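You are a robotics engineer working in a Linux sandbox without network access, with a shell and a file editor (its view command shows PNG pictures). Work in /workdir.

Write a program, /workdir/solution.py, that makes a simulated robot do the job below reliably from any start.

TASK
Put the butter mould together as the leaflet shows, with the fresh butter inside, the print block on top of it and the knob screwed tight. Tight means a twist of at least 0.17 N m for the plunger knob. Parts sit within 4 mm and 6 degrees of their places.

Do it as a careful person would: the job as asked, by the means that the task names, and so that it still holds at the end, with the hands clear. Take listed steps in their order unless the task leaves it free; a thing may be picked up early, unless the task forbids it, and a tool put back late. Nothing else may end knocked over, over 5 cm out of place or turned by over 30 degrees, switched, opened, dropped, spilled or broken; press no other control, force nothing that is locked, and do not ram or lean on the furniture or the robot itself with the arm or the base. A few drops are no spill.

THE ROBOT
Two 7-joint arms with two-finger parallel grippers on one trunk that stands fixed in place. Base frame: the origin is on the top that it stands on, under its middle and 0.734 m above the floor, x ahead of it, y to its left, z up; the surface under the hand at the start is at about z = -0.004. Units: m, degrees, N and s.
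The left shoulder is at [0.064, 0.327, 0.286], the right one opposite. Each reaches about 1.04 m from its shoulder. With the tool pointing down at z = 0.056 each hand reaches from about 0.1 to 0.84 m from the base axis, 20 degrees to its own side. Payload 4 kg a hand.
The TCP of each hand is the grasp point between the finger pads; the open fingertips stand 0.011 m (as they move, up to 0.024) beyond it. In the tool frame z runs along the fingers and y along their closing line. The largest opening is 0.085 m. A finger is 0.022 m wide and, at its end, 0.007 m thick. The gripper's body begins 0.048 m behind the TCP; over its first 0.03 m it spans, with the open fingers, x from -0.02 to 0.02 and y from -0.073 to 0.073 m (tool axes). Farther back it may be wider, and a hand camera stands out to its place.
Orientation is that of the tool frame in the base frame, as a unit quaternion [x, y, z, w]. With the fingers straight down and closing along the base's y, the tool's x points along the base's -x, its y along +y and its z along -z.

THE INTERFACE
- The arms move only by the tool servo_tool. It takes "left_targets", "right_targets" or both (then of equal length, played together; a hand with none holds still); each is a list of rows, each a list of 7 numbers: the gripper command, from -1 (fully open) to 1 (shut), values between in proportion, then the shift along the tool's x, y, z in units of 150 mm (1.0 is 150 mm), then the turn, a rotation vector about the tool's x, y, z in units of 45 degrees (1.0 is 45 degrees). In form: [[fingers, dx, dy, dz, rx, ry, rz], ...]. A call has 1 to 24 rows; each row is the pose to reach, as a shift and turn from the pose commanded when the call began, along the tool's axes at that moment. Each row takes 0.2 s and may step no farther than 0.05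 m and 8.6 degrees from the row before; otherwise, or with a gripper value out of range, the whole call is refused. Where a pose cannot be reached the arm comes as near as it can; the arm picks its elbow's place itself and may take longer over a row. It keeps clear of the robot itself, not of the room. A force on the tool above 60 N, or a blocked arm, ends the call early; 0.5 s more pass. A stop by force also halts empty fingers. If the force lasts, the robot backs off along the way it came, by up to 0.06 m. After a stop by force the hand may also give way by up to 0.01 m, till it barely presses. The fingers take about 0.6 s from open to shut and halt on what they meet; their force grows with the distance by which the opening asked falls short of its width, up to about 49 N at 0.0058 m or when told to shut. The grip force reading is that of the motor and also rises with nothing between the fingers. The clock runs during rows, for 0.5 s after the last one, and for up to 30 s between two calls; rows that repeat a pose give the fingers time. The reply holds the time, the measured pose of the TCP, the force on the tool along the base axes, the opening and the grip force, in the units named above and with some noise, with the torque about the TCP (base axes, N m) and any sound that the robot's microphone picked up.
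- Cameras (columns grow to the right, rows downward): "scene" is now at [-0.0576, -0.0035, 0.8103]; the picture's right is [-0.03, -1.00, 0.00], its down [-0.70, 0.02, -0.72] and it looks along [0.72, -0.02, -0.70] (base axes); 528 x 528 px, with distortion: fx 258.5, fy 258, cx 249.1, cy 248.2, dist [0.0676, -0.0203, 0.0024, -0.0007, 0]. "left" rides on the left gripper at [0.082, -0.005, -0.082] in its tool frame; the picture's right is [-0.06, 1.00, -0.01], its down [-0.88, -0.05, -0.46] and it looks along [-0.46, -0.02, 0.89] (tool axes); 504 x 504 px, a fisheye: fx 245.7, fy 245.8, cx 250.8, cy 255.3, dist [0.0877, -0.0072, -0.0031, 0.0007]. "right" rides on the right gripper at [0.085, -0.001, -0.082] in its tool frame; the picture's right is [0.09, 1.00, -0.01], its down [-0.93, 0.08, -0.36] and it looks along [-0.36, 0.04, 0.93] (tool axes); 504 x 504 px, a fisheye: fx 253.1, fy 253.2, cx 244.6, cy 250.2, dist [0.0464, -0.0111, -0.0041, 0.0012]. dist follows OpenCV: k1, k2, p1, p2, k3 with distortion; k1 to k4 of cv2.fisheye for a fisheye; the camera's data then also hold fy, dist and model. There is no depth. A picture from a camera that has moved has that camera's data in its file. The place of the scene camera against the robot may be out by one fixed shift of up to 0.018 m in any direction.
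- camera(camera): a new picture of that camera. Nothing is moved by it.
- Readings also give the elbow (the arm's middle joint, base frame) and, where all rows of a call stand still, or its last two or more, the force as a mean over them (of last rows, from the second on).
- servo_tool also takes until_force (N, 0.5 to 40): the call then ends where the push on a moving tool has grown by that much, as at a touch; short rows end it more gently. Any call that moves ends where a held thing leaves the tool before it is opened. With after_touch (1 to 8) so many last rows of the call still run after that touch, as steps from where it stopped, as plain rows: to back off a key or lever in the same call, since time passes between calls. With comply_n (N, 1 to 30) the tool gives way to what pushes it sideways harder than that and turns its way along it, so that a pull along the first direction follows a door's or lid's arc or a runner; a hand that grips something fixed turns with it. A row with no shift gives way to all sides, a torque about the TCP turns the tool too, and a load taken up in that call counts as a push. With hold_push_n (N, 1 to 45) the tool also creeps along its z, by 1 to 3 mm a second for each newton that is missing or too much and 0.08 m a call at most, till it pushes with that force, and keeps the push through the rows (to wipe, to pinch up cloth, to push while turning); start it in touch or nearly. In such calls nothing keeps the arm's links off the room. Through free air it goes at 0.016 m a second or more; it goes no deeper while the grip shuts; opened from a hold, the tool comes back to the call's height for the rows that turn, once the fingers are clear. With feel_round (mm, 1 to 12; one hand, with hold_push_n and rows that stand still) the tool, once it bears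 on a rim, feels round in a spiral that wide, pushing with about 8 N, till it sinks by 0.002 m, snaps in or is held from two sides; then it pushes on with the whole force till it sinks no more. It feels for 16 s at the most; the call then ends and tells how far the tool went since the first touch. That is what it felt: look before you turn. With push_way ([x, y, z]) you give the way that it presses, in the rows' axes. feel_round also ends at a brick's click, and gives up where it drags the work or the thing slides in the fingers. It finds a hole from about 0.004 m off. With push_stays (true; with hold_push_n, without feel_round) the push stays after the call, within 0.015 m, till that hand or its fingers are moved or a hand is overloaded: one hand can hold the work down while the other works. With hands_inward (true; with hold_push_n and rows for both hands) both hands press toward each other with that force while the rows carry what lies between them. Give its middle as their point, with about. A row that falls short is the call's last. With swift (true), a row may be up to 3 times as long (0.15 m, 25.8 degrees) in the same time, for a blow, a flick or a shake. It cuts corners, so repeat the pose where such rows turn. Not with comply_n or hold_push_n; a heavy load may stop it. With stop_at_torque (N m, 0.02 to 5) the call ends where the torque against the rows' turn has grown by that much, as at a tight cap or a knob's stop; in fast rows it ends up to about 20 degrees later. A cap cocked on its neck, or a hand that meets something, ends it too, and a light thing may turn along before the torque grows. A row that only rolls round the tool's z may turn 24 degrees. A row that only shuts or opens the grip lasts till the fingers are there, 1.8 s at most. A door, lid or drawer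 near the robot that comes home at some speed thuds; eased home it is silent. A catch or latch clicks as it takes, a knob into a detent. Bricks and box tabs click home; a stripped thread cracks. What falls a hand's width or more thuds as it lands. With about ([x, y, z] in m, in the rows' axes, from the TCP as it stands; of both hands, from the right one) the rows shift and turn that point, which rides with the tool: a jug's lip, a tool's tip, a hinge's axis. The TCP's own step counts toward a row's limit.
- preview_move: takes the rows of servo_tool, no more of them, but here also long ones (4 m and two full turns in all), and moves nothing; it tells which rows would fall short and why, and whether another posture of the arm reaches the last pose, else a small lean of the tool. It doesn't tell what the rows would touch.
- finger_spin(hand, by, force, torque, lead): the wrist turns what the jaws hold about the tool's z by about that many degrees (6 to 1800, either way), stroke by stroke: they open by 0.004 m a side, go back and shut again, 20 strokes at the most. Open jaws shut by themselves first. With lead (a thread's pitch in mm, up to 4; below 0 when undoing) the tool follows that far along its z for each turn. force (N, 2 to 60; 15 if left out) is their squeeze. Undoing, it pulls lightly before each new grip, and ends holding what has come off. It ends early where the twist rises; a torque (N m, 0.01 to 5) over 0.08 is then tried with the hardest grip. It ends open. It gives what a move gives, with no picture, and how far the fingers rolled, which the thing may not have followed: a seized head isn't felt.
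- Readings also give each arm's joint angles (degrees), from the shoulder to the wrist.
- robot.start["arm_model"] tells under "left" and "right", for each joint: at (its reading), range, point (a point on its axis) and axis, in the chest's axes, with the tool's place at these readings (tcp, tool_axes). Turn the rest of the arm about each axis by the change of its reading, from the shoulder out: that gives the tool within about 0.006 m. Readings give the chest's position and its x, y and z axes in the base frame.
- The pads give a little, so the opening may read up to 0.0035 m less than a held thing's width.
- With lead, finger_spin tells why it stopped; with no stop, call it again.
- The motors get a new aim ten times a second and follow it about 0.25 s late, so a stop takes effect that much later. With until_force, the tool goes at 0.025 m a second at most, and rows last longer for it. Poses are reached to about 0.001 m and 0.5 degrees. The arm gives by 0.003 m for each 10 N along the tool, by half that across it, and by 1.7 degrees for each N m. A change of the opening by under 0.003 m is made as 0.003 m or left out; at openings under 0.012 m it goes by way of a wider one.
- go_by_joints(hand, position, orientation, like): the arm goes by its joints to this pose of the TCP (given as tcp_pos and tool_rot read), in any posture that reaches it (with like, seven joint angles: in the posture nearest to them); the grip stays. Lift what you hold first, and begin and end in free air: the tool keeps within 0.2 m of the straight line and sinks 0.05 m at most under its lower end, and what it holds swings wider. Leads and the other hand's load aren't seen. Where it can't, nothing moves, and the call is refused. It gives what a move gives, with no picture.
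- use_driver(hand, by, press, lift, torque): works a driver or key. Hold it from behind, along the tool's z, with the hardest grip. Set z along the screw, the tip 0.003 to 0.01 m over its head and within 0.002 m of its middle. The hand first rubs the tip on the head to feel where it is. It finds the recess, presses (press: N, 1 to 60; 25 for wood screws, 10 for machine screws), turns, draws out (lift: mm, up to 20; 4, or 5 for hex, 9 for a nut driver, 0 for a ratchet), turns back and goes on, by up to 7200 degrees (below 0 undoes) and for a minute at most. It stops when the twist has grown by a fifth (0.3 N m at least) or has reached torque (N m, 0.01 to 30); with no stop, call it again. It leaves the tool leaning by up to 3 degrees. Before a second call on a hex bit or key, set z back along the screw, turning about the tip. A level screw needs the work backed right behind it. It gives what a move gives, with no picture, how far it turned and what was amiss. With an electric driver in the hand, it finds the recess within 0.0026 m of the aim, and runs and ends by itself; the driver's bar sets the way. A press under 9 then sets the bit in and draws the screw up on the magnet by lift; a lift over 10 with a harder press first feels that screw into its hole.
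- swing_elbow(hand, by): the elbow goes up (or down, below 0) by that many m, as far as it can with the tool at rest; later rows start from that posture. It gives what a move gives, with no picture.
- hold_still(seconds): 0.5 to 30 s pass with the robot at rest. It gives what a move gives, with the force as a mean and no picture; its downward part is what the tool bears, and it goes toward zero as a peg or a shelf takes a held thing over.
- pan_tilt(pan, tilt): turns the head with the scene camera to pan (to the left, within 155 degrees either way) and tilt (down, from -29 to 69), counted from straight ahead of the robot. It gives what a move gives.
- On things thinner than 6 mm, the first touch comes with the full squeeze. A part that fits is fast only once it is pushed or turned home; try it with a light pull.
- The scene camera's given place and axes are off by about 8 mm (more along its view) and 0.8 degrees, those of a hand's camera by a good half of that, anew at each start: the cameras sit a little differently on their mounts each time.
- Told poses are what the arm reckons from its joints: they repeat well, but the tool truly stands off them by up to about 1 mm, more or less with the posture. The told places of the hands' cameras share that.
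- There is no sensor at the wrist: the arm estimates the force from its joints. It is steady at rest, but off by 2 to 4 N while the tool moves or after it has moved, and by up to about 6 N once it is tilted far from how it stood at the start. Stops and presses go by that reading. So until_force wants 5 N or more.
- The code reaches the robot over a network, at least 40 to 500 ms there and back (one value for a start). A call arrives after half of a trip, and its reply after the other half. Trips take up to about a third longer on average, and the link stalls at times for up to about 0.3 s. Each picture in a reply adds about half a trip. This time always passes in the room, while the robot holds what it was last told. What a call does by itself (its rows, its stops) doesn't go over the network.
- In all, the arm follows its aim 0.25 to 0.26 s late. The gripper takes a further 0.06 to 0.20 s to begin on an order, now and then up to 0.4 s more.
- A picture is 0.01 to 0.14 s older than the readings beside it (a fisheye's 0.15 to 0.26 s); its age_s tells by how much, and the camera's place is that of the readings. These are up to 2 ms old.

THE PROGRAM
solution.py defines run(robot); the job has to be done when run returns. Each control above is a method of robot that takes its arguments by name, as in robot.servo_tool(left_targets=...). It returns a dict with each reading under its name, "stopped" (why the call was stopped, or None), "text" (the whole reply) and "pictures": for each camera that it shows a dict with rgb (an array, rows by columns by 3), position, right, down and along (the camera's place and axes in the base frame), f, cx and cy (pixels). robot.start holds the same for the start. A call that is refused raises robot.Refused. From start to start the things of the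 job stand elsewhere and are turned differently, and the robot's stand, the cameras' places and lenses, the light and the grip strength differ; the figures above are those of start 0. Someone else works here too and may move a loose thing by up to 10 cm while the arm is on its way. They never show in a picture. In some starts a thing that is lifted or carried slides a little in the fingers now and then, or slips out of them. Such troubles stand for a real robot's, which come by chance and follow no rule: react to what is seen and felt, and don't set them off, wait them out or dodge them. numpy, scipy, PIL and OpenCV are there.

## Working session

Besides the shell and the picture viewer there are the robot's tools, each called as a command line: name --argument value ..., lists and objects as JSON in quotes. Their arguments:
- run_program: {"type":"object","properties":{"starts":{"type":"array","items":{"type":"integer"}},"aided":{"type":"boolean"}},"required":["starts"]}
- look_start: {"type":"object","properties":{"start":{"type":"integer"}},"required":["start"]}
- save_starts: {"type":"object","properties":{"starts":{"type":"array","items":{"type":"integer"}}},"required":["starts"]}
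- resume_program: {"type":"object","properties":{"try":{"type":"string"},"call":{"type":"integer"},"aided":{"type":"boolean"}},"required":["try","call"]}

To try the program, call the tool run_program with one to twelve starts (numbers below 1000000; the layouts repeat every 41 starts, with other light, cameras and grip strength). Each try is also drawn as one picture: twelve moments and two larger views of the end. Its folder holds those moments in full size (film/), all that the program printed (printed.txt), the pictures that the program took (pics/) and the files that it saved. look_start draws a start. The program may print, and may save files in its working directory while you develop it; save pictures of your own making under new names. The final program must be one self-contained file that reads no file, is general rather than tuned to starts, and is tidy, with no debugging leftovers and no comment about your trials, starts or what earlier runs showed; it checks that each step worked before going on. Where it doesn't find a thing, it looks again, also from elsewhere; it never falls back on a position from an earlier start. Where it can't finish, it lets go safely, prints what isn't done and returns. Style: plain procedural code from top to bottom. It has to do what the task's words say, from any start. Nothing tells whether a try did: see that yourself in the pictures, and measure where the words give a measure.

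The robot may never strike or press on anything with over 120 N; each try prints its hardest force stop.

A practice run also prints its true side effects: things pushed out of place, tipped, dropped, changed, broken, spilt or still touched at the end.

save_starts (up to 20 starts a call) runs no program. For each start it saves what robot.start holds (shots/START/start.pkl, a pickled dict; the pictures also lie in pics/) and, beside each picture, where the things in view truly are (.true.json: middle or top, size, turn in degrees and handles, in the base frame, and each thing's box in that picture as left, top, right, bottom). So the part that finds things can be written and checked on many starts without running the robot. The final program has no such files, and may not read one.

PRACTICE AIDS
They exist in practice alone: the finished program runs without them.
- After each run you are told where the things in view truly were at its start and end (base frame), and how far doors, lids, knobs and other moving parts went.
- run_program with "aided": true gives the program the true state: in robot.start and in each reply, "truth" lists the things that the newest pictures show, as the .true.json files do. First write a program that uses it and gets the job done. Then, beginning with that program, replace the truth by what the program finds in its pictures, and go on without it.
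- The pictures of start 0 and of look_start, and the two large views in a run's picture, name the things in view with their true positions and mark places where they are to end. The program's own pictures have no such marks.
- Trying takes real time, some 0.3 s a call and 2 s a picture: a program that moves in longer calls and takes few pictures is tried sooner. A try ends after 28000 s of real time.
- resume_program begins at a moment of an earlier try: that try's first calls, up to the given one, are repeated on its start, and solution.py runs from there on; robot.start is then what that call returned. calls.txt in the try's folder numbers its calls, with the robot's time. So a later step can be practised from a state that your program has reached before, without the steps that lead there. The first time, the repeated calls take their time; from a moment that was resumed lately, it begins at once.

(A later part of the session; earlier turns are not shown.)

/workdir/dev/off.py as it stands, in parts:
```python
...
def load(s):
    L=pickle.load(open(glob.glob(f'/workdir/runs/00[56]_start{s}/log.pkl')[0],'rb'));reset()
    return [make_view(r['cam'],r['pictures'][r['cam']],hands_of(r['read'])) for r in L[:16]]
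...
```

```bash
cd /workdir && cat src/b_vision.py
```

```text
# ---------------------------------------------------------------- pictures

# Ranges of brightness, redness and yellowness against the black board, as logarithms.
PALE_WOOD = (-0.2, 1.5), (0.0, 0.32), (0.16, 0.6)
TINTS = {
    "board": ((-0.6, 0.2), (-0.25, 0.12), (-0.3, 0.12)),
    "leaflet": ((0.3, 2.0), (-0.2, 0.2), (-0.2, 0.2)),
    "base": ((-1.0, 1.0), (0.15, 0.55), (0.2, 0.9)),
    "side": PALE_WOOD, "end": PALE_WOOD, "print block": PALE_WOOD,
    "yoke": ((-1.2, 0.6), (0.28, 0.9), (0.1, 0.85)),
    "butter": ((0.1, 1.5), (-0.05, 0.18), (0.19, 1.4)),
    "shaded butter": ((-0.1, 1.5), (-0.05, 0.3), (0.36, 1.4)),
    "knob": ((-0.5, 1.3), (-1.3, -0.16), (0.05, 0.6)),
    "stud": ((-1.0, 1.0), (0.15, 0.6), (0.58, 3.0)),
}


def make_view(name, picture, hands):
    """A picture with its lens, its told pose and the hands (pose, opening) that may be in the way."""
    told = shift(*picture["position"])
    axes = np.column_stack([picture["right"], picture["down"], picture["along"]])
    told[:3, :3] = Rotation.from_matrix(axes).as_matrix()
    return SimpleNamespace(name=name, lens=picture, told=told, slip=np.eye(4), hands=hands, black=None,
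                           image=np.asarray(picture["rgb"], np.float32))


def camera_pose(view):
    return view.told @ job.mount[view.name] @ view.slip


def project(view, points):
    x, y, z = np.moveaxis(moved(inv(camera_pose(view)), points), -1, 0)
    lens, k = view.lens, view.lens["dist"]
    if lens["model"] == "fisheye":
        radius = np.hypot(x, y) + 1e-12
        angle = np.minimum(np.arctan2(radius, z), 1.6)
        a2 = angle * angle
        stretch = angle * (1 + a2 * (k[0] + a2 * (k[1] + a2 * (k[2] + a2 * k[3])))) / radius
        u, v = x * stretch, y * stretch
    else:
        z = np.maximum(z, np.hypot(x, y) / 1.7 + 1e-9)
        x, y = x / z, y / z
        r2 = x * x + y * y
        stretch = 1 + r2 * (k[0] + r2 * (k[1] + r2 * k[4]))
        u = x * stretch + 2 * k[2] * x * y + k[3] * (r2 + 2 * x * x)
        v = y * stretch + 2 * k[3] * x * y + k[2] * (r2 + 2 * y * y)
    return np.stack([lens["f"] * u + lens["cx"], lens["fy"] * v + lens["cy"]], -1)


def in_picture(view, pixels):
    half = np.array(view.image.shape[1::-1]) / 2
    x, y = np.abs(pixels[..., 0] - half[0]), np.abs(pixels[..., 1] - half[1])
    rim = 1.1 * half[0] if view.lens["model"] == "fisheye" else np.inf
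    return (x < half[0] - 6) & (y < half[1] - 6) & (np.hypot(x, y) < rim)


def sample(image, pixels, method=cv2.INTER_LINEAR):
    if not len(pixels):
        return np.zeros(pixels.shape[:-1] + image.shape[2:])
    grid = pixels.reshape(len(pixels), -1, 2).astype(np.float32)
    values = cv2.remap(image, grid, None, method, borderMode=cv2.BORDER_REPLICATE)
    return values.reshape(pixels.shape[:-1] + image.shape[2:])


def in_sight(view, points, parts=()):
    """Which points are in the picture and hidden neither by a hand nor by one of the parts."""
    eye = camera_pose(view)[:3, 3]
    seen = in_picture(view, project(view, points))
    screens = [(pose, hand_boxes(width) + (-0.002, 0.002)) for pose, width in view.hands]
    for pose, boxes in screens + [(part.pose, solid(part.kind)) for part in parts]:
        seen[seen] = ~hidden(points[seen], eye, pose, boxes)
    return seen


def others(part):
    """All parts whose place is known, but for this one."""
    return [other for other in job.parts if other is not part and other.pose is not None]


def level_grid(centre, half, cell):
    """Points (row, column, xyz) on the x-y plane of the pose centre."""
    x, y = np.meshgrid(*(np.arange(-round(h / cell), round(h / cell) + 1) * cell for h in half))
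    return moved(centre, np.dstack([x, y, 0 * x]))


def black_level(view):
    """The board's colour in this view; before the board is found, that of the dark grey pixels."""
    if view.black is not None:
        return view.black
    if job.board.pose is not None:
        points = level_grid(job.board.pose, (0.38, 0.14), 0.02).reshape(-1, 3)
        points = points[in_sight(view, points, others(None))]
        if len(points) > 20:
            colours = sample(view.image, project(view, points))
            view.black = np.median(colours[colours[:, 0] <= 1.8 * np.percentile(colours[:, 0], 25)], axis=0)
            return view.black
    pixels = view.image[::4, ::4].reshape(-1, 3)
    dark = (pixels.max(1) < 120) & (pixels.min(1) > 35) & (np.ptp(pixels, axis=1) < 22)
    return np.percentile(np.vstack([pixels[dark], (70, 70, 70)]), 60, axis=0)


def likeness(view, kind, colours):
    """From 0 to 1: how well these colours suit that kind of part. An overexposed channel may truly be brighter."""
    red, green, blue = np.moveaxis(np.log((colours + 10) / (black_level(view) + 10)), -1, 0)
    more_red, more_green, _ = np.moveaxis(np.clip((colours - 238) / 50, 0, 0.25), -1, 0)
    measures = (green, 0, 0.2), (red - green, more_red, 0.08), (green - blue, more_green, 0.08)
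    result = 1.0
    for (value, more, slack), (low, high) in zip(measures, TINTS[kind]):
        result = result * np.clip(1 + np.minimum(value + more - low, high - value) / slack, 0, 1)
    return result


def shaded(part):
    """Whether this is butter down in the mould, where only its top is lit."""
    return part.kind == "butter" and norm(middle(part) - moved(job.base.pose, 0.05 * Z)) < 0.012


def squash(part):
    """Factors on the length, thickness and height that a part shows: held butter is as narrow as the jaws."""
    if part.kind != "butter" or not job.held or job.held.part is not part:
        return 1 - 0.055 * Y * shaded(part)
    line = np.abs(inv(part.pose) @ tool(job.held.hand))[:3, 1]
    return 1 - line * (1 - opening(job.held.hand) / job.held.width)


def visible_edges(view, part):
    if part.kind in SHARP:
        strokes = moved(part.pose, scaled(part.kind, sharp_edges(part.kind)))
    else:
        eye = camera_pose(view)[:3, 3]
        clouds = [moved(part.pose, scaled(part.kind, cloud) * squash(part)) for cloud in ROUND[part.kind]]
        strokes = np.vstack([outline(cloud, eye) for cloud in clouds])
    ends = project(view, strokes)
    strokes = strokes[norm(ends[:, 1] - ends[:, 0], axis=1) > 0.7]
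    return strokes[in_sight(view, strokes.mean(1), [part] + others(part))]


def find_edges(view, part, strokes, reach):
    """Searches across each stroke for an edge that has the part's colour where its faces are.

    Gives the strokes' normals in the picture, the way to the edges, their contrast and their colour's likeness.
    Ways count in pixels, but from close up in steps of about 0.8 mm.
    """
    pixels = project(view, strokes)
    ray = camera_pose(view)[:3, 3] - strokes.mean((0, 1))
    zoom = max(1, 0.2 / norm(ray))
    along = pixels[:, 1] - pixels[:, 0]
    normal = zoom * along[:, ::-1] * (-1, 1) / norm(along, axis=1)[:, None]
    steps = np.arange(-reach - 1.5, reach + 1.51, 0.5)
    line = pixels[:, :1] + along[:, None] * np.linspace(-0.2, 1.2, 5)[:, None]
    profile = sample(view.image, line[:, :, None] + normal[:, None, None] * steps[:, None], cv2.INTER_CUBIC).mean(1)
    slope = norm(profile[:, 3:-1] - profile[:, 1:-3], axis=2) / (profile.mean((1, 2))[:, None] + 40)
    before, here, after = slope[:, :-2], slope[:, 1:-1], slope[:, 2:]
    peaks = here * (here >= before) * (here >= after)
    colour = likeness(view, "shaded butter" if shaded(part) else part.kind, np.maximum(profile, 0))
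    if lean(ray / norm(ray)) > 45:  # seen from low down, a top may glare as white as paper
        colour = np.maximum(colour, 0.8 * likeness(view, "leaflet", np.maximum(profile, 0)))
    ahead = ((pixels[:, 2:] - project(view, strokes[:, :2].mean(1))[:, None]) * normal[:, None]).sum(2) > 0
    faces = np.where(ahead[..., None], colour[:, None, 6:], colour[:, None, :-6])
    merit = peaks * (faces.min(1) + 0.1) * np.exp(-(steps[3:-3] / reach) ** 2)
    best = np.arange(len(strokes)), merit.argmax(1)
    between = 0.25 * (before - after)[best] / np.minimum((before - 2 * here + after)[best], -1e-9)
    miss = steps[3:-3][best[1]] + np.clip(between, -0.25, 0.25)
    return normal / zoom ** 2, miss, peaks[best], faces.mean(1)[best]


# ---------------------------------------------------------------- fitting shapes to pictures

def spread(millimetres, degrees, axes=np.eye(4)):
    """The weight of a belief that a pose is right to within so much along and about the given axes."""
    sigma = np.r_[np.ones(3) * millimetres / 1000, np.radians(np.ones(3) * degrees)]
    frame = np.kron(np.eye(2), axes[:3, :3])
    return frame @ np.diag(sigma ** -2) @ frame.T


def edge_equations(view, part, reach):
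    """How the edges' misses change with the part's pose, the camera's pose and the scale; the misses; weights."""
    strokes = visible_edges(view, part)
    if len(strokes) < 3:
        return None
    normal, miss, contrast, colour = find_edges(view, part, strokes, reach)
    points, camera = strokes.mean(1), camera_pose(view)
    drift = project(view, points[:, None] + 1e-5 * np.eye(3)) - project(view, points)[:, None]
    pull = (drift * normal[:, None]).sum(2) / 1e-5
    by_part = np.hstack([pull, np.cross(points - middle(part), pull)])
    by_camera = -np.hstack([pull @ camera[:3, :3], np.cross(points - camera[:3, 3], pull) @ camera[:3, :3]])
    by_scale = (pull * (points - part.pose[:3, 3])).sum(1)[:, None]
    weight = np.clip(contrast / 0.25 - 0.15, 0, 1) ** 2 * (4 * colour ** 2 + 0.2)
    return np.hstack([by_part, by_camera, by_camera, by_scale]), miss, weight


def fit(views, parts, beliefs, reaches=(5, 4, 3, 2, 2), calibrate=False):
    """Moves the parts until their edges lie on those in the views.

    Each view may slip a little against its told pose. With calibrate, the cameras' mounts
    and the common scale of the parts are fitted as well.
    """
    loose = 1 if calibrate else 1e-4
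    blocks = [*beliefs, *(spread(12, 0.8) if view.name == "scene" else spread(0.6, 0.1) for view in views),
              *(spread(4 * loose, 0.5 * loose) for _ in job.mount)]
    prior = np.zeros((6 * len(blocks) + 1,) * 2)
    slots = np.arange(6 * len(blocks)).reshape(-1, 6)
    for slot, block in zip(slots, blocks):
        prior[np.ix_(slot, slot)] = block
    prior[-1, -1] = (0.04 * loose) ** -2
    view_slots = slots[len(parts):len(parts) + len(views)]
    mount_slots = dict(zip(job.mount, slots[-len(job.mount):]))
    gone = np.zeros(len(prior))
    for view, slot in zip(views, view_slots):
        gone[slot] = *view.slip[:3, 3], *rotation_vector(view.slip)
    for reach in reaches:
        equations = []
        for (view, view_slot), (part, part_slot) in product(zip(views, view_slots), zip(parts, slots)):
            found = edge_equations(view, part, reach)
            if found:
                equations.append((np.r_[part_slot, view_slot, mount_slots[view.name], len(prior) - 1], *found))
        step = np.zeros(len(prior))
        for softness in (reach / 2, reach / 4, reach / 5):
            matrix, wanted = prior.copy(), -prior @ gone
            for slot, slopes, miss, weight in equations:
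                weight = weight / (1 + ((miss - slopes @ step[slot]) / softness) ** 2)
                matrix[np.ix_(slot, slot)] += slopes.T @ (slopes * weight[:, None])
                wanted[slot] += slopes.T @ (miss * weight)
            step = np.linalg.solve(matrix, wanted)
        gone += step
        for part, slot in zip(parts, slots):
            part.pose = about(middle(part), twist(step[slot])) @ part.pose
        for view, slot in zip(views, view_slots):
            view.slip = view.slip @ twist(step[slot])
        if calibrate:
            job.mount = {name: job.mount[name] @ twist(step[slot]) for name, slot in mount_slots.items()}
            job.scale *= 1 + step[-1]


def copies(views):
    """Views to try a guess on, so that a wrong guess leaves the originals as they are."""
    return [SimpleNamespace(**vars(view)) for view in views]


def match(views, part):
    """The share of a part's visible edges that the views bear out. None if it is out of sight."""
    hits, faint = [], 0.035 if part.kind == "butter" else 0.06
    for view in views:
        strokes = visible_edges(view, part)
        if len(strokes):
            _, miss, contrast, colour = find_edges(view, part, strokes, 2)
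            hits.extend(colour * np.clip(contrast / faint - 0.5, 0, 1) * np.exp(-(miss / 0.9) ** 4))
    return np.mean(hits) if len(hits) >= 12 else None


def grain(image):
    """Edge strength (0 to 1) and direction (the doubled angle of the gradient) at each pixel, as two channels."""
    gx, gy = cv2.Sobel(image, -1, 1, 0) / 8, cv2.Sobel(image, -1, 0, 1) / 8
    xx, xy, yy, light = (cv2.transform(term, np.ones((1, 3))) for term in (gx * gx, gx * gy, gy * gy, image))
    level = xx + yy + (0.03 * light + 3) ** 2
    return np.dstack([(xx - yy) / level, 2 * xy / level])


def best_pose(views, part, poses):
    """Of many poses near the part's own, the one whose edges agree best with the views."""
    motions = np.array(poses) @ inv(part.pose)
    scores = np.zeros(len(poses))
    for view in views:
        strokes = visible_edges(view, part)[:, :2]
        if len(strokes):
            points = np.einsum("pij,sej->psei", motions[:, :3, :3], strokes) + motions[:, None, None, :3, 3]
            ends = project(view, points)
            along, pixels = ends[:, :, 1] - ends[:, :, 0], ends.mean(2)
            angle = 2 * np.arctan2(along[..., 1], along[..., 0])
            blur = 1.5 * max(1, 0.2 / norm(camera_pose(view)[:3, 3] - strokes.mean((0, 1))))
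            edges = sample(cv2.GaussianBlur(grain(view.image), (0, 0), blur), pixels) * blur
            agree = -edges[..., 0] * np.cos(angle) - edges[..., 1] * np.sin(angle)
            scores += (agree * in_picture(view, pixels)).sum(1)
    return poses[scores.argmax()]
```

```bash
cd /workdir && cat src/c_find.py; cat dev/build.py dev/build2.py dev/xloop.py dev/ed.py
```

```text
# ---------------------------------------------------------------- finding things

FLIPS = [np.eye(4), turn(Z, 180), turn(X, 180), turn(Y, 180)]
# The turns about its core under which a part looks much the same.
LOOKALIKES = {
    "side": FLIPS,
    "end": [turn(Y, angle) for angle in (0, 90, 180, 270)],
    "yoke": [turn(X, angle) for angle in (0, 90, 180, 270)],
    "butter": [turn(X, angle) for angle in (0, 90)],
    "print block": FLIPS[:1],
    "knob": [turn(Z, yaw) @ turn(X, tilt) for tilt in range(0, 181, 45)
             for yaw in range(0, 360, 45 if tilt % 180 else 360)],
}


def plan_view(views, kind, centre, half, cell):
    """What the views show on a level plane, averaged: edges (two channels) and likeness to that kind."""
    points = level_grid(centre, half, cell)
    coarse = cv2.resize(points, None, fx=0.25, fy=0.25)
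    total, count = 0.0, 0.2
    for view in views:
        seen = in_sight(view, coarse.reshape(-1, 3), others(None)).reshape(coarse.shape[:2]).astype(np.float32)
        seen = cv2.resize(seen, points.shape[1::-1]) > 0.99
        image = sample(view.image, project(view, points))
        total = total + np.dstack([grain(image), likeness(view, kind, image)]) * seen[..., None]
        count = count + seen[..., None]
    return (total / count).astype(np.float32)


def find_rectangles(views, kind, sides, centre, half, cell, most):
    """The likeliest poses of a rectangle of that kind's colour on the plane of centre, best first."""
    plan = plan_view(views, kind, centre, half, cell)
    length, width = np.asarray(sides) / cell
    long_run, short_run = (int(side * 0.45) * 2 + 1 for side in (length, width))
    found = []
    for yaw in np.arange(0, 180, np.clip(130 / max(length, width), 1.5, 6)):
        c, s = np.cos(np.radians(yaw)), np.sin(np.radians(yaw))
        spin, old_middle = np.array([[c, s], [-s, c]]), (np.array(plan.shape[1::-1]) - 1) / 2
        new_middle = np.ceil(np.abs(spin) @ old_middle).astype(int) + 4
        turned = cv2.warpAffine(plan, np.c_[spin, new_middle - spin @ old_middle], tuple(2 * new_middle + 1))
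        across = turned[..., 0] * float(c * c - s * s) + turned[..., 1] * float(2 * c * s)
        across = cv2.GaussianBlur(across, (3, 3), 0.6)
        flanks, tips = cv2.blur(-across, (long_run, 1)), cv2.blur(across, (1, short_run))
        edges = np.array([np.roll(flanks, way * round(width / 2), 0) for way in (-1, 1)]
                         + [np.roll(tips, way * round(length / 2), 1) for way in (-1, 1)])
        score = cv2.blur(turned[..., 2], (long_run, short_run)) ** 2 * (edges.mean(0) + edges.min(0) + 0.1)
        for _ in range(most):
            _, top, _, spot = cv2.minMaxLoc(score)
            found.append((top, centre @ turn(Z, yaw) @ shift(*(spot - new_middle) * cell)))
            cv2.circle(score, spot, round(0.025 / cell), -1, -1)
    poses = []
    for top, pose in sorted(found, key=lambda entry: -entry[0]):
        if top > 0.015 and all(norm(pose[:3, 3] - kept[:3, 3]) > 0.015 for kept in poses):
            poses.append(pose)
    return poses[:most]


def flipped(part, flip):
    return part.pose @ about(size(part.kind)[2] / 2 * Z, flip)


def try_pose(views, kind, pose, belief):
    """Fits a guess; gives how well it matches then, and the fitted part."""
    views, guess = copies(views), new_part(kind, pose)
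    fit(views, [guess], [belief], (6, 4, 3, 2))
    return match(views, guess) or 0.0, guess


def overlaps(guess):
    """Whether a guess is sunk into the board or the table, or stands where another part is known to be."""
    rim = moved(inv(job.board.pose), corners(guess))
    on_board = (np.abs(rim[:, :2]) < size("board")[:2] / 2 - 0.008).all(1)
    if (rim[:, 2] < np.where(on_board, -0.006, -0.018)).any():
        return True
    low, high = solid(guess.kind)[0].T
    points = moved(guess.pose, low + (high - low) * list(product((0.25, 0.5, 0.75), repeat=3)))
    return any((gap_to_boxes(moved(inv(part.pose), points), solid(part.kind)) < 0).mean() > 0.2
               for part in others(None))


def face_grooves(views, side):
    """Turns a side's pose end for end if the views show its grooves on the other face."""
    def evidence(pose):
        guess, total = new_part("side", pose), 0.0
        for view in views:
            strokes = visible_edges(view, guess)
            local = moved(inv(pose), strokes.mean(1)) / scaled("side", 1)
            upright = np.abs((strokes[:, 1] - strokes[:, 0]) @ pose[:3, 2]) > 1e-4
            strokes = strokes[(np.abs(np.abs(local[:, 0]) - 55) < 5.1) & (upright | (np.abs(local[:, 1]) < 5))]
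            if len(strokes):
                total += np.clip(find_edges(view, guess, strokes, 1.5)[2] - 0.04, 0, 0.25).sum()
        return total

    poses, side.pose = [side.pose, flipped(side, FLIPS[1])], None
    side.pose = max(poses, key=evidence)


def face_stud(views, block):
    """Turns the print block's pose over if the views don't show its brass stud on top."""
    def evidence(pose):
        stud, brass = moved(pose, scaled(block.kind, np.outer((31, 34, 37), Z))), [0.25, 0.25]
        for view in views:
            eye = camera_pose(view)[:3, 3]
            seen = in_sight(view, stud, others(block)) & ~hidden(stud, eye, pose, cores(block.kind))
            brass.extend(likeness(view, "stud", sample(view.image, project(view, stud[seen]))))
        return np.mean(brass)

    block.pose = max(block.pose, flipped(block, FLIPS[2]), key=evidence)


def standing_guesses(views, kind, centre, half):
    """Guesses (match, part) for a part that stands upright on the plane of centre."""
    height, flips, guesses = size(kind)[2], FLIPS[:2 if kind == "side" else 1], []
    for top in find_rectangles(views, kind, size(kind)[:2], centre @ shift(z=height - 0.001), half, 0.002, 12):
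        near = sorted(views, key=lambda view: norm(view.told[:2, 3] - top[:2, 3]))[:8]
        for flip in flips:
            pose = top @ shift(z=0.001 - height) @ flip
            if len(guesses) < 5 * len(flips) and not overlaps(new_part(kind, pose)):
                guesses.append(try_pose(near, kind, pose, spread(4, 4)))
    return guesses


def unexplained(view):
    """A mask that is 0 on the edges of the known parts and on the leaflet's drawings."""
    mask = np.ones(view.image.shape[:2], np.float32)
    for part in others(None):
        ends = project(view, visible_edges(view, part)[:, :2])
        lines = np.rint(1.5 * ends - 0.5 * ends[:, ::-1]).astype(np.int32)
        cv2.polylines(mask, list(lines), False, 0, 5)
        if part is job.leaflet:
            page = level_grid(part.pose @ turn(X, 90) @ shift(y=0.16), (0.2, 0.13), 0.005).reshape(-1, 3)
            for pixel in project(view, page[in_sight(view, page)]).astype(int):
                cv2.circle(mask, pixel.tolist(), 6, 0, -1)
    return mask


def space_view(views, kind, points):
    """What the views show at each point of a grid (x, y, z, xyz), averaged.

    The first nine channels are a quadratic form: how clear an edge is along a direction. The last is the likeness.
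    """
    total, count = np.zeros((points.size // 3, 10), np.float32), 1.0
    for view in views:
        pixels, colour = project(view, points), likeness(view, kind, view.image).astype(np.float32)
        weight = cv2.dilate(colour, np.ones((5, 5))) * unexplained(view)
        edges = cv2.GaussianBlur(grain(view.image) * weight[..., None], (0, 0), 1.8)
        values = sample(np.dstack([edges, colour]), pixels).reshape(-1, 3)
        steps = np.stack(np.gradient((pixels @ (1, 1j)).astype(np.complex64)), -1).reshape(-1, 3)
        steps /= norm(steps, axis=1)[:, None] / 2
        form = (steps[:, None] * steps[:, :, None] * (1j * values[:, 1] - values[:, 0])[:, None, None]).real
        seen = in_sight(view, points.reshape(-1, 3), others(None))[:, None]
        total += np.c_[form.reshape(-1, 9), values[:, 2]] * seen
        count = count + seen
    return (total / count).astype(np.float32)


def find_blocks(views, kind, centre, half, most):
    """The likeliest poses of a part's core anywhere over the plane of centre, any way up; best first.

    Many random poses are scored on the edges and colours in space, and the better ones climb by random steps.
    """
    cell, random = 0.004, np.random.default_rng(len(views))
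    ranges = [np.arange(low, high, cell) for low, high in ((-half, half), (-half, half), (-0.016, 0.15))]
    points = moved(centre, np.stack(np.meshgrid(*ranges, indexing="ij"), -1))
    space, shape = space_view(views, kind, points), points.shape[:3]
    sides = np.ptp(cores(kind)[0], axis=1)
    inner = sides * list(product((-0.3, 0.3), repeat=3))
    rims = [sides * [np.roll((along, *corner), axis) for corner in product((-0.5, 0.5), repeat=2)
                     for along in np.linspace(-0.5, 0.5, 2 * int(side / 0.025) + 3)[1::2]]
            for axis, side in enumerate(sides)]

    def values(spots, turns, offsets, channels):
        cells = np.rint(spots[:, :, None] + turns @ offsets.T / cell).astype(int)
        return space[np.ravel_multi_index(tuple(cells.swapaxes(0, 1)), shape, "clip"), channels].mean(1)

    def score(spots, turns):
        forms = (values(spots, turns, rim, slice(9)).reshape(-1, 3, 3) for rim in rims)
        edges = [np.einsum("ni,nij,nj->n", way, form, way) for way, form in zip(turns.transpose(2, 0, 1), forms)]
        return np.sqrt(values(spots, turns, inner, 9)) * (np.minimum(sides, 0.05) @ np.sqrt(np.maximum(edges, 1e-4)))

    busy = uniform_filter(norm(space[:, :9], axis=1).reshape(shape) ** 2, round(np.median(sides) / cell) + 3)
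    chance = np.abs(busy).ravel() * space[:, 9].astype(float) ** 3 + 1e-12
    pool = []
    for rest in [np.eye(4), turn(X, 90), turn(Y, 90)] * 2 + [None] * 6:
        spots = np.column_stack(np.unravel_index(random.choice(len(space), 30000, p=chance / chance.sum()), shape))
        quaternions = random.normal(size=(len(spots), 4)) * (1 if rest is None else (0, 0, 1, 1))
        turns = Rotation.from_quat(quaternions).as_matrix()
        turns = turns if rest is None else turns @ rest[:3, :3]
        scores = score(spots, turns)
        best = np.argsort(-scores)[:250]
        pool.append((spots[best].astype(float), turns[best], scores[best]))
    spots, turns, scores = map(np.concatenate, zip(*pool))
    for stride in np.geomspace(3, 0.5, 120):
        steps = stride * random.normal(size=(len(spots), 6)) * (random.random((len(spots), 6)) < 0.4)
        new_spots = spots + np.einsum("nij,nj->ni", turns, steps[:, :3])
        angles = 2 * cell * steps[:, 3:] / np.sqrt(sides @ sides - sides ** 2)
        new_turns = turns @ Rotation.from_rotvec(angles).as_matrix()
        new_scores = score(new_spots, new_turns)
        better = new_scores > scores
        spots[better], turns[better], scores[better] = new_spots[better], new_turns[better], new_scores[better]
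    poses = []
    while len(poses) < most and scores.max() > 0:
        best, pose = scores.argmax(), np.eye(4)
        pose[:3, :3], pose[:3, 3] = turns[best], cell * spots[best] + [marks[0] for marks in ranges]
        poses.append(centre @ pose)
        scores[cell * norm(spots - spots[best], axis=1) < 0.004 + 0.004 * len(poses)] = 0
    return poses


def fallen_guesses(views, kind, centre, half):
    """Guesses (match, part) for a part that lies any way up, on anything."""
    from_core = shift(*-cores(kind)[0].mean(1))
    return [try_pose(views, kind, core @ way @ from_core, spread(6, 12))
            for core in find_blocks(views, kind, centre, half, 2 if kind == "knob" else 8) for way in LOOKALIKES[kind]]


def find_board(views):
    """Places the board roughly, its x toward the left hand and its y toward the robot."""
    poses = find_rectangles(views, "board", size("board")[:2], shift(0.45, 0, 0.007), (0.65, 0.7), 0.008, 1)
    job.board.pose = poses[0] if poses else None


def find_leaflet(views):
    """Places the leaflet, which leans back from the board's near edge."""
    def standing(along, away, yaw):
        return job.board.pose @ shift(along, size("board")[1] / 2 + away, -0.008) @ turn(Z, yaw) @ turn(X, -29)

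    job.leaflet.pose = standing(0, 0.05, 0)
    ranges = np.arange(-0.14, 0.141, 0.007), np.arange(0.015, 0.11, 0.005), np.arange(-16, 17, 2)
    job.leaflet.pose = best_pose(views, job.leaflet, [standing(*stance) for stance in product(*ranges)])
    fit(copies(views), [job.leaflet], [spread((5, 5, 1), 1)])


"""build.py [final] | with EXTRA.py | resume RUN CALL EXTRA.py: concatenates src/*.py into solution.py.
resume embeds the job state of the last camera call <= CALL and runs experiment() from EXTRA.py"""
import sys,glob,pickle,base64
text=''.join(open(f).read() for f in sorted(glob.glob('/workdir/src/*.py')))
if 'final' in sys.argv: text=''.join(l for l in text.splitlines(True) if '#DBG' not in l)
else:
    if 'with' in sys.argv: text+='\n\n'+open(sys.argv[2]).read()
    if 'resume' in sys.argv:
        L=pickle.load(open(f'/workdir/runs/{sys.argv[2]}/log.pkl','rb'))['log'][:int(sys.argv[3])]
        st=[e['state'] for e in L if e.get('state')][-1]
        if 'endstate' in sys.argv: st=pickle.load(open(f'/workdir/runs/{sys.argv[2]}/log.pkl','rb'))['end']
        text+='\n\n'+open(sys.argv[4]).read()+f'''
def run(robot):
    import pickle,base64
    vars(job).update(pickle.loads(base64.b64decode({base64.b64encode(pickle.dumps(st))!r})))
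    job.robot=robot;job.reply=robot.hold_still(seconds=0.5)
    experiment()
'''
    text+=open('/workdir/dev/wrap.py').read()
compile(text,'solution.py','exec');open('/workdir/solution.py','w').write(text);print(len(text.splitlines()),'lines')
"build2.py EXTRA.py RUN:CALL[:end] ...: like resume, with several states; the one whose clock is nearest is used"
import sys,glob,pickle,base64
text=''.join(open(f).read() for f in sorted(glob.glob('/workdir/src/*.py')))+'\n\n'+open(sys.argv[1]).read()
S=[]
for a in sys.argv[2:]:
    run,call,*end=a.split(':');R=pickle.load(open(f'/workdir/runs/{run}/log.pkl','rb'));L=R['log'][:int(call)]
    st=R['end'] if end else [e['state'] for e in L if e.get('state')][-1]
    S.append(([e['reply']['clock'] for e in L if 'clock' in e.get('reply',{})][-1],st))
print([s[0] for s in S])
text+=f'''
def run(robot):
    import pickle,base64
    job.robot=robot;job.reply=robot.hold_still(seconds=0.5)
    vars(job).update(min(pickle.loads(base64.b64decode({base64.b64encode(pickle.dumps(S))!r})),key=lambda s:abs(s[0]+1-job.reply["clock"]))[1])
    experiment()
'''+open('/workdir/dev/wrap.py').read()
compile(text,'solution.py','exec');open('/workdir/solution.py','w').write(text)
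def main_loop():
    while not job.tight and job.setbacks < MOST_SETBACKS:
        try:
            stand_clear()
            settle_doubts()
            if STOP(): break
            if open_seats():
                fill(open_seats()[0])
            else:
                tighten()
        except (RuntimeError, job.robot.Refused) as trouble:
            dbg("TROUBLE", trouble)
            print(f"Setback: {trouble}.")
            job.setbacks += 1
    withdraw()
    print(open_seats(), job.tight)
def sub(p,a,b):
    p='/workdir/src/'+p;t=open(p).read();assert t.count(a)==1,(p,a,t.count(a));open(p,'w').write(t.replace(a,b))
```

```bash
cd /workdir/dev && cat wrap.py && cat > t50.py <<'E'
import pickle,glob,numpy as np
np.set_printoptions(precision=3,suppress=True,linewidth=200)
for f in sorted(glob.glob('../runs/*/log.pkl')):
    if int(f.split('/')[2][:3])<24: continue
    try: L=pickle.load(open(f,'rb'))['log']
    except Exception as e: continue
    last=None;n=0
    for i,e in enumerate(L):
        if e.get('refused') or e.get('error'):
            n+=1
            if n<=4:
                a=e['args'];h=a.get('hand')
                print(f.split('/')[2],i+1,e['name'],h,np.array(last[f'{h}_tcp_pos']),np.round(last[f'{h}_joint angles']),'->',np.array(a['position']),np.round(a['like']),str(e.get('refused') or e.get('error'))[:150])
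        elif 'reply' in e and 'left_tcp_pos' in e['reply']: last=e['reply']
E
python3 t50.py 2>&1 | tail -70
```

```text
# ================= development wrapper =================
import pickle as _pickle, copy as _copy, time as _time, traceback as _tb
_LOG, _TXT = [], []
def mm(x): return np.round(np.asarray(x) * 1000, 1).tolist()
def delta(a, b):
    d = inv(a) @ b
    return "d%s r%s" % (mm(d[:3, 3]), np.round(np.degrees(rotation_vector(d)), 1).tolist())
def dbg(*a): _TXT.append("    " + " ".join(("%.4g" % x if isinstance(x, float) else str(x)) for x in a).replace("np.float64", "").replace("np.float32", ""))
def _state(): return _copy.deepcopy({k: v for k, v in vars(job).items() if k not in ("robot", "reply", "views")})
class _Proxy:
    def __init__(s, r): s.r, s.start, s.Refused = r, {k: v for k, v in r.start.items() if k != "truth"}, r.Refused
    def __getattr__(s, name):
        def f(**kw):
            n = len(_LOG) + 1
            try: r = getattr(s.r, name)(**kw)
            except s.Refused as e:
                _LOG.append(dict(name=name, kw=kw, refused=str(e))); _TXT.append(f"{n} {name} REFUSED {e}"); raise
            e = dict(name=name, kw=kw, reply={k: v for k, v in r.items() if k != "pictures"}, state=_state() if name == "camera" else None)
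            e["pictures"] = {c: {k: v for k, v in p.items() if k != "rgb"} for c, p in (r.get("pictures") or {}).items()}
            _LOG.append(e)
            h = kw.get("hand") or ("left" if "left_targets" in kw else "right" if "right_targets" in kw else None)
            if h:
                known = ("clock", "left_", "right_", "chest", "head", "left joints allow", "right joints allow")
                extra = [l for l in r["text"].split("\n") if not l.startswith(known)]
                opts = {k: v for k, v in kw.items() if k not in ("hand", "position", "orientation", "like", h + "_targets")}
                _TXT.append(f"{n} t{r['clock']} {name[:5]} {h[0]} {opts or ''} p{mm(r[h + '_tcp_pos'])} F{r[h + '_wrist_force']} w{mm(r[h + '_gripper_width'])} g{r[h + '_finger_force']}" + (f" q{np.round(r[h + '_joint angles']).astype(int).tolist()}" if name != "servo_tool" else "") + (f" {extra}" if extra else ""))
            elif name != "hold_still": _TXT.append(f"{n} {name} {list(kw.values())}")
            return {k: v for k, v in r.items() if k != "truth"}
        return f
_run = run
def run(robot):
    t0 = _time.process_time()
    try: _run(_Proxy(robot))
    except Exception:
        _TXT.append(_tb.format_exc()); print(_tb.format_exc().strip().split("\n")[-1][:200])
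    print("cpu %.0f calls %d" % (_time.process_time() - t0, len(_LOG)))
    open("log.txt", "w").write("\n".join(_TXT) + "\n")
    _pickle.dump(dict(log=_LOG, start={k: v for k, v in robot.start.items()}, end=_state()), open("log.pkl", "wb"))
Traceback (most recent call last):
  File "/workdir/dev/t50.py", line 12, in <module>
    a=e['args'];h=a.get('hand')
      ~^^^^^^^^
KeyError: 'args'
```

```bash
cd /workdir/dev && sed -i "s/e\['args'\]/e['kw']/" t50.py && python3 t50.py 2>&1 | tail -70; grep -n -B12 -A14 "REFUSED" ../runs/047_start7007/log.txt | head -70 | cut -c1-260
```

```text
024_start11 257 go_by_joints left [0.366 0.016 0.19 ] [45. 25. -1. 98.  0. 58. -3.] -> [ 0.273 -0.241  0.19 ] [69. 46.  0. 58.  0. 76. 46.] it found no way there; nothing moved
024_start11 282 go_by_joints left [0.42 0.48 0.38] [-21.  10.   3.  82.  -1.  88.   0.] -> [ 0.273 -0.241  0.19 ] [70. 46.  0. 58.  0. 76. 46.] it found no way there; nothing moved
024_start11 306 go_by_joints left [0.42 0.48 0.38] [-21.  10.   3.  82.  -1.  88.   0.] -> [ 0.273 -0.241  0.19 ] [70. 46.  0. 58.  0. 76. 46.] it found no way there; nothing moved
024_start7 220 go_by_joints left [ 0.375 -0.056  0.19 ] [50. 31. -0. 86.  0. 62. -9.] -> [ 0.245 -0.283  0.19 ] [73. 51.  0. 47.  0. 81. 38.] it found no way there; nothing moved
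024_start7 246 go_by_joints left [0.42 0.48 0.38] [-22.  10.   1.  81.  -0.  88.   0.] -> [ 0.236 -0.258  0.38 ] [ 75.  46.   0.  24.   2. 107.  52.] it found no way there; nothing moved
024_start7 270 go_by_joints left [0.42 0.48 0.38] [-22.  10.   1.  81.  -0.  88.   0.] -> [ 0.23  -0.239  0.38 ] [ 73.  45.   0.  26.   0. 110.  38.] it found no way there; nothing moved
024_start7 294 go_by_joints left [0.42 0.48 0.38] [-22.  10.   1.  81.  -0.  88.   0.] -> [ 0.23  -0.239  0.38 ] [ 73.  45.   0.  26.   0. 110.  38.] it found no way there; nothing moved
024_start8 318 go_by_joints left [0.571 0.023 0.253] [  19.   36.   15.   84.  -59.   69. -160.] -> [0.438 0.154 0.253] [ 17.   5.   0. 118. -18.  37.  40.] it found no way there; nothing moved
026_start34 483 go_by_joints right [ 0.466 -0.23   0.19 ] [ 10.  22.  -4. 102.   2.  56. 155.] -> [ 0.186 -0.276  0.22 ] [ 23. -19.  -0. 138.   0.  61. 157.] it found no way there; nothing moved
026_start34 486 go_by_joints right [ 0.185 -0.277  0.379] [ 25. -25.   1. 111.   0.  94. 156.] -> [ 0.186 -0.276  0.22 ] [ 23. -19.  -0. 138.   0.  61. 157.] it found no way there; nothing moved
026_start34 490 go_by_joints right [ 0.186 -0.277  0.38 ] [ 26. -25.   2. 111.   1.  94. 155.] -> [ 0.186 -0.276  0.22 ] [ 23. -19.  -0. 138.   0.  61. 157.] it found no way there; nothing moved
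032_start56 486 go_by_joints left [0.408 0.016 0.191] [52. 26. -1. 98. 21. 55.  2.] -> [0.56  0.026 0.255] [  2.  41.   0.  94. -74.  72. 162.] it found no way there; nothing moved
032_start56 505 go_by_joints right [ 0.56  -0.027  0.244] [ -2.  43.  -6.  94. -72.  69. 133.] -> [0.438 0.065 0.244] [ 27.  21.  -0. 115. -78.  36. -65.] it found no way there; nothing moved
032_start56 507 go_by_joints right [ 0.56  -0.027  0.381] [  1.  32.  -2.  85. -69.  77. 114.] -> [0.438 0.065 0.38 ] [  27.   11.   -0.  100.  -52.   47. -100.] it found no way there; nothing moved
032_start57 472 go_by_joints right [ 0.561 -0.028  0.246] [  0.  42.  -4.  92. -70.  68. 130.] -> [0.433 0.015 0.246] [ 21.  18.  -0. 119. -75.  40. -63.] it found no way there; nothing moved
038_start58 112 go_by_joints right [ 0.214 -0.275  0.22 ] [ 17. -14.  -2. 136.  -0.  59. -75.] -> [ 0.158 -0.263  0.22 ] [   2.  -24.  -18.  140.   -8.   64. -161.] it found no way there; nothing moved
038_start58 115 go_by_joints right [ 0.158 -0.264  0.38 ] [ -16.  -31.  -18.  112.   -9.   98. -148.] -> [ 0.158 -0.263  0.22 ] [   2.  -24.  -18.  140.   -8.   64. -161.] it found no way there; nothing moved
038_start58 119 go_by_joints right [ 0.158 -0.264  0.38 ] [ -16.  -31.  -18.  112.   -9.   98. -148.] -> [ 0.158 -0.263  0.22 ] [   2.  -24.  -18.  140.   -8.   64. -161.] it found no way there; nothing moved
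044_start64 82 go_by_joints right [ 0.548 -0.021  0.255] [  9.  33.  -3.  88. -50.  60.  15.] -> [0.409 0.13  0.255] [ 64.  30.  -0.  81.  24.  59. -72.] it found no way there; nothing moved
047_start7007 191 go_by_joints left [0.585 0.018 0.254] [  19.   38.   16.   81.  -60.   70. -160.] -> [0.473 0.098 0.254] [ 29.  25.   0.  85.   0.  71. 102.] it found no way there; nothing moved
047_start7007 192 go_by_joints left [0.585 0.018 0.254] [  19.   38.   16.   81.  -60.   70. -160.] -> [0.585 0.018 0.38 ] [  0.  25. -18.  79. -37.  57. 165.] it found no way there; nothing moved
047_start7007 193 go_by_joints left [0.585 0.018 0.254] [  19.   38.   16.   81.  -60.   70. -160.] -> [0.585 0.018 0.38 ] [  0.  25. -18.  79. -37.  57. 165.] it found no way there; nothing moved
047_start7007 194 go_by_joints left [0.585 0.018 0.254] [  19.   38.   16.   81.  -60.   70. -160.] -> [0.668 0.299 0.19 ] [ 3. 46.  0. 58.  0. 76. 38.] it found no way there; nothing moved
167-180 t448.9 servo l  p[585.2, 42.8, 279.8] F[2.4, 2.1, 0.1] w24.8 g0.2
168-182 camera ['right']
169-183 camera ['left']
170-    track side *0.90 d[-0.1, -0.1, -0.0] r[-0.0, 0.0, -0.1] | 0.90 
171-184 t453.8 servo l {'until_force': 8} p[585.0, 17.9, 255.1] F[3.8, 0.4, 0.3] w24.8 g0.1
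172-185 t454.8 servo l  p[585.0, 17.8, 254.9] F[3.8, 0.5, 0.3] w13.6 g0.1
173-186 t456.0 servo l  p[585.1, 18.3, 254.4] F[3.4, 0.5, 1.1] w9.9 g23.3
174-    grip side 10.2 9.9 23.3
175-187 t457.0 servo r  p[534.8, -17.9, 244.7] F[1.2, -1.0, -1.6] w70.4 g0.0
176-188 t459.2 servo r  p[535.0, -67.8, 294.5] F[1.6, -1.9, -1.8] w70.4 g0.0
177-189 t460.2 servo r  p[535.0, -67.6, 294.2] F[1.5, -2.1, -1.8] w85.3 g0.0
178-190 t463.5 go_by r  p[420.0, -440.4, 380.0] F[0.9, -0.4, -1.4] w85.3 g0.1 q[-14, 8, 4, 84, 0, 88, 1]
179:191 go_by_joints REFUSED it found no way there; nothing moved
180:192 go_by_joints REFUSED it found no way there; nothing moved
181:193 go_by_joints REFUSED it found no way there; nothing moved
182-    TROUBLE it found no way there; nothing moved
183:194 go_by_joints REFUSED it found no way there; nothing moved
184:195 go_by_joints REFUSED it found no way there; nothing moved
185:196 go_by_joints REFUSED it found no way there; nothing moved
186-    TROUBLE it found no way there; nothing moved
187:197 go_by_joints REFUSED it found no way there; nothing moved
188:198 go_by_joints REFUSED it found no way there; nothing moved
189:199 go_by_joints REFUSED it found no way there; nothing moved
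190-    TROUBLE it found no way there; nothing moved
191:200 go_by_joints REFUSED it found no way there; nothing moved
192:201 go_by_joints REFUSED it found no way there; nothing moved
193:202 go_by_joints REFUSED it found no way there; nothing moved
194-    TROUBLE it found no way there; nothing moved
195:203 go_by_joints REFUSED it found no way there; nothing moved
196:204 go_by_joints REFUSED it found no way there; nothing moved
197:205 go_by_joints REFUSED it found no way there; nothing moved
198-    TROUBLE it found no way there; nothing moved
199:206 go_by_joints REFUSED it found no way there; nothing moved
200:207 go_by_joints REFUSED it found no way there; nothing moved
201:208 go_by_joints REFUSED it found no way there; nothing moved
202-    TROUBLE it found no way there; nothing moved
203:209 go_by_joints REFUSED it found no way there; nothing moved
204:210 go_by_joints REFUSED it found no way there; nothing moved
205:211 go_by_joints REFUSED it found no way there; nothing moved
206-    TROUBLE it found no way there; nothing moved
207:212 go_by_joints REFUSED it found no way there; nothing moved
208:213 go_by_joints REFUSED it found no way there; nothing moved
209:214 go_by_joints REFUSED it found no way there; nothing moved
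210-    TROUBLE it found no way there; nothing moved
211:215 go_by_joints REFUSED it found no way there; nothing moved
212:216 go_by_joints REFUSED it found no way there; nothing moved
213:217 go_by_joints REFUSED it found no way there; nothing moved
214-    TROUBLE it found no way there; nothing moved
215:218 go_by_joints REFUSED it found no way there; nothing moved
216:219 go_by_joints REFUSED it found no way there; nothing moved
217:220 go_by_joints REFUSED it found no way there; nothing moved
218-221 t481.6 servo l {'until_force': 8} p[585.2, 18.7, 66.8] F[2.5, 0.1, 1.9] w10.5 g22.9 ["stopped in row 7 (left hand): the force on the tool changed by as much as was asked; the commanded pose now lies on the row's line, as far along as the tool got"]
219-222 t482.6 servo l  p[585.5, 17.9, 69.2] F[3.1, 2.0, 4.1] w19.2 g0.0
220-223 t484.0 servo l  p[585.4, 46.6, 94.9] F[2.4, -0.4, -0.9] w19.5 g0.1
221-224 t485.4 servo l  p[585.3, 46.8, 94.9] F[2.4, -0.4, -1.0] w85.3 g0.0
222-225 t487.0 servo l  p[584.9, 46.6, 189.8] F[1.4, 0.6, 1.4] w85.3 g0.1
223-226 t495.3 go_by l  p[419.8, 480.1, 380.3] F[0.4, 1.9, 0.6] w85.3 g0.0 q[-20, 10, 4, 82, -1, 88, 1]
```

```bash
cd /workdir && grep -n -E "identify|survey scale|felt|seek|examine|TROUBLE|pick |grip " runs/047_start20486/log.txt | head -30 | cut -c1-900; grep -n -B6 "felt" runs/047_start20486/log.txt | cut -c1-300
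```

```text
47:    identify 0 [('side', (0.8), [235.3, -132.4, 39.7]), ('side', (0.68), [235.3, -132.4, 39.7]), ('end', (0.85), [358.7, -145.4, 33.9]), ('end', (0.83), [609.5, 132.5, 33.6]), ('end', (0.41), [360.2, 218.6, 27.0]), ('print block', (0.81), [574.6, -14.5, 21.6]), ('print block', (0.47), [521.0, -90.6, 26.0]), ('print block', (0.43), [569.1, -38.6, 21.9]), ('print block', (0.44), [579.0, 5.6, 22.4]), ('butter', (0.75), [521.1, -91.4, 27.1]), ('butter', (0.44), [808.1, 347.7, 31.8]), ('butter', (0.35), [763.4, 375.1, 35.9]), ('butter', (0.38), [699.6, 436.8, 33.0]), ('butter', (0.38), [735.7, 406.4, 31.4])]
48:    identify 0 [('yoke', (0.84), [378.7, -192.6, 21.0]), ('yoke', (0.83), [625.7, 240.1, 20.7]), ('yoke', (0.54), [346.1, 225.3, 1.7]), ('knob', (0.95), [664.5, 110.2, 24.8])]
49:    identify 0.005898 []
50:    identify 0.005898 []
51:    identify 0.0118 []
52:    identify 0.0118 []
57:    felt 20.9 [0.7, -0.2, 1.8] [160.0, 56.0, 0.0]
60:    survey scale 0.9831 [('base', [435.1, 46.9, 42.6], (50.4), (0.94)), ('side', [235.4, -132.6, 60.3], (50.4), (0.76)), ('end', [358.9, -145.4, 54.4], (140.3), (0.84)), ('end', [609.9, 132.5, 54.4], (136.4), (0.84)), ('yoke', [378.9, -192.8, 42.6], (145.7), (0.84)), ('yoke', [625.9, 240.1, 42.6], (-145.7), (0.82)), ('butter', [521.4, -91.6, 47.5], (136.3), (0.78)), ('print block', [575.0, -14.5, 41.6], (77.3), (0.85)), ('knob', [664.9, 110.2, 45.9], (133.7), (0.93))]
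69:    seek side [480.4, 9.2, 27.8]
79:    seek side [690.9, 263.3, 27.8] 0.72[0.595 0.268 0.061] 0.72[0.595 0.268 0.061] 0.72[0.595 0.268 0.061]
86:    examine side [595.0, 268.4, 61.0] 0.81(0) 0.68(0) 0.43(179) 0.47(179)
87:    examined side 0.8108 [595.0, 268.4, 60.1] 0.0989
92:    pick side right cost 0.55 [235.4, -132.6, 60.3] d[0.0, -0.0, 65.9] r[-180.0, 0.0, 0.0] 0.03481
103:    grip side 10.8 7.6 0.7
106:    grip side 10.8 5.9 0.1
107:    TROUBLE the fingers missed the side
121:    seek side [235.6, -132.6, 60.3] 0.97[ 0.235 -0.132  0.06 ] 0.87[ 0.235 -0.132  0.06 ] 0.87[ 0.235 -0.132  0.06 ]
128:    examine side [235.5, -132.5, 60.4] 0.92(0) 0.74(0) 0.49(179) 0.55(179)
129:    examined side 0.9184 [235.8, -132.5, 60.2] 0.1452
134:    pick side left cost 0.65 [595.1, 268.4, 60.3] d[0.0, -0.0, 65.9] r[-180.0, 0.0, 0.0] 0.03481
145:    grip side 10.8 8.7 0.5
148:    grip side 10.8 7.6 0.9
149:    TROUBLE the fingers missed the side
163:    seek side [595.2, 268.1, 60.3] 0.85[0.595 0.268 0.061] 0.75[0.595 0.268 0.061] 0.75[0.595 0.268 0.061]
170:    examine side [595.1, 268.1, 60.8] 0.78(0) 0.66(0) 0.43(179) 0.48(179)
171:    examine side [580.7, 248.4, 60.1] 0.42(0) 0.44(0) 0.34(179) 0.32(179)
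172:    examine side [596.1, 269.4, 69.2] 0.78(0) 0.66(0) 0.43(179) 0.48(179)
173:    examined side 0.7852 [595.4, 268.1, 60.0] 0.1435
178:    pick side right cost 2.25 [235.8, -132.4, 60.3] d[17.7, -0.0, 65.9] r[-180.0, 0.0, 0.0] 0.03481
189:    grip side 10.8 7.6 0.1
51-    identify 0.0118 []
52-    identify 0.0118 []
53-61 t167.8 go_by r  p[539.3, 168.0, 130.3] F[0.6, 0.9, 1.3] w85.1 g0.0 q[46, 64, -1, 31, 1, 85, -46]
54-62 t169.4 servo r  p[539.2, 168.0, 130.5] F[0.6, 0.9, 1.4] w0.0 g56.3
55-63 t171.5 servo r  p[541.4, 169.6, 51.2] F[-0.5, -4.8, 13.4] w0.0 g56.2
56-64 t173.3 servo r {'until_force': 7} p[541.2, 169.7, 51.2] F[0.7, -0.2, 1.8] w0.0 g56.8 ["stopped in row 5 (right hand): the force on the tool changed by as much as was asked; the commanded pose now lies on the row's line, as far along as the tool got"]
57:    felt 20.9 [0.7, -0.2, 1.8] [160.0, 56.0, 0.0]
```

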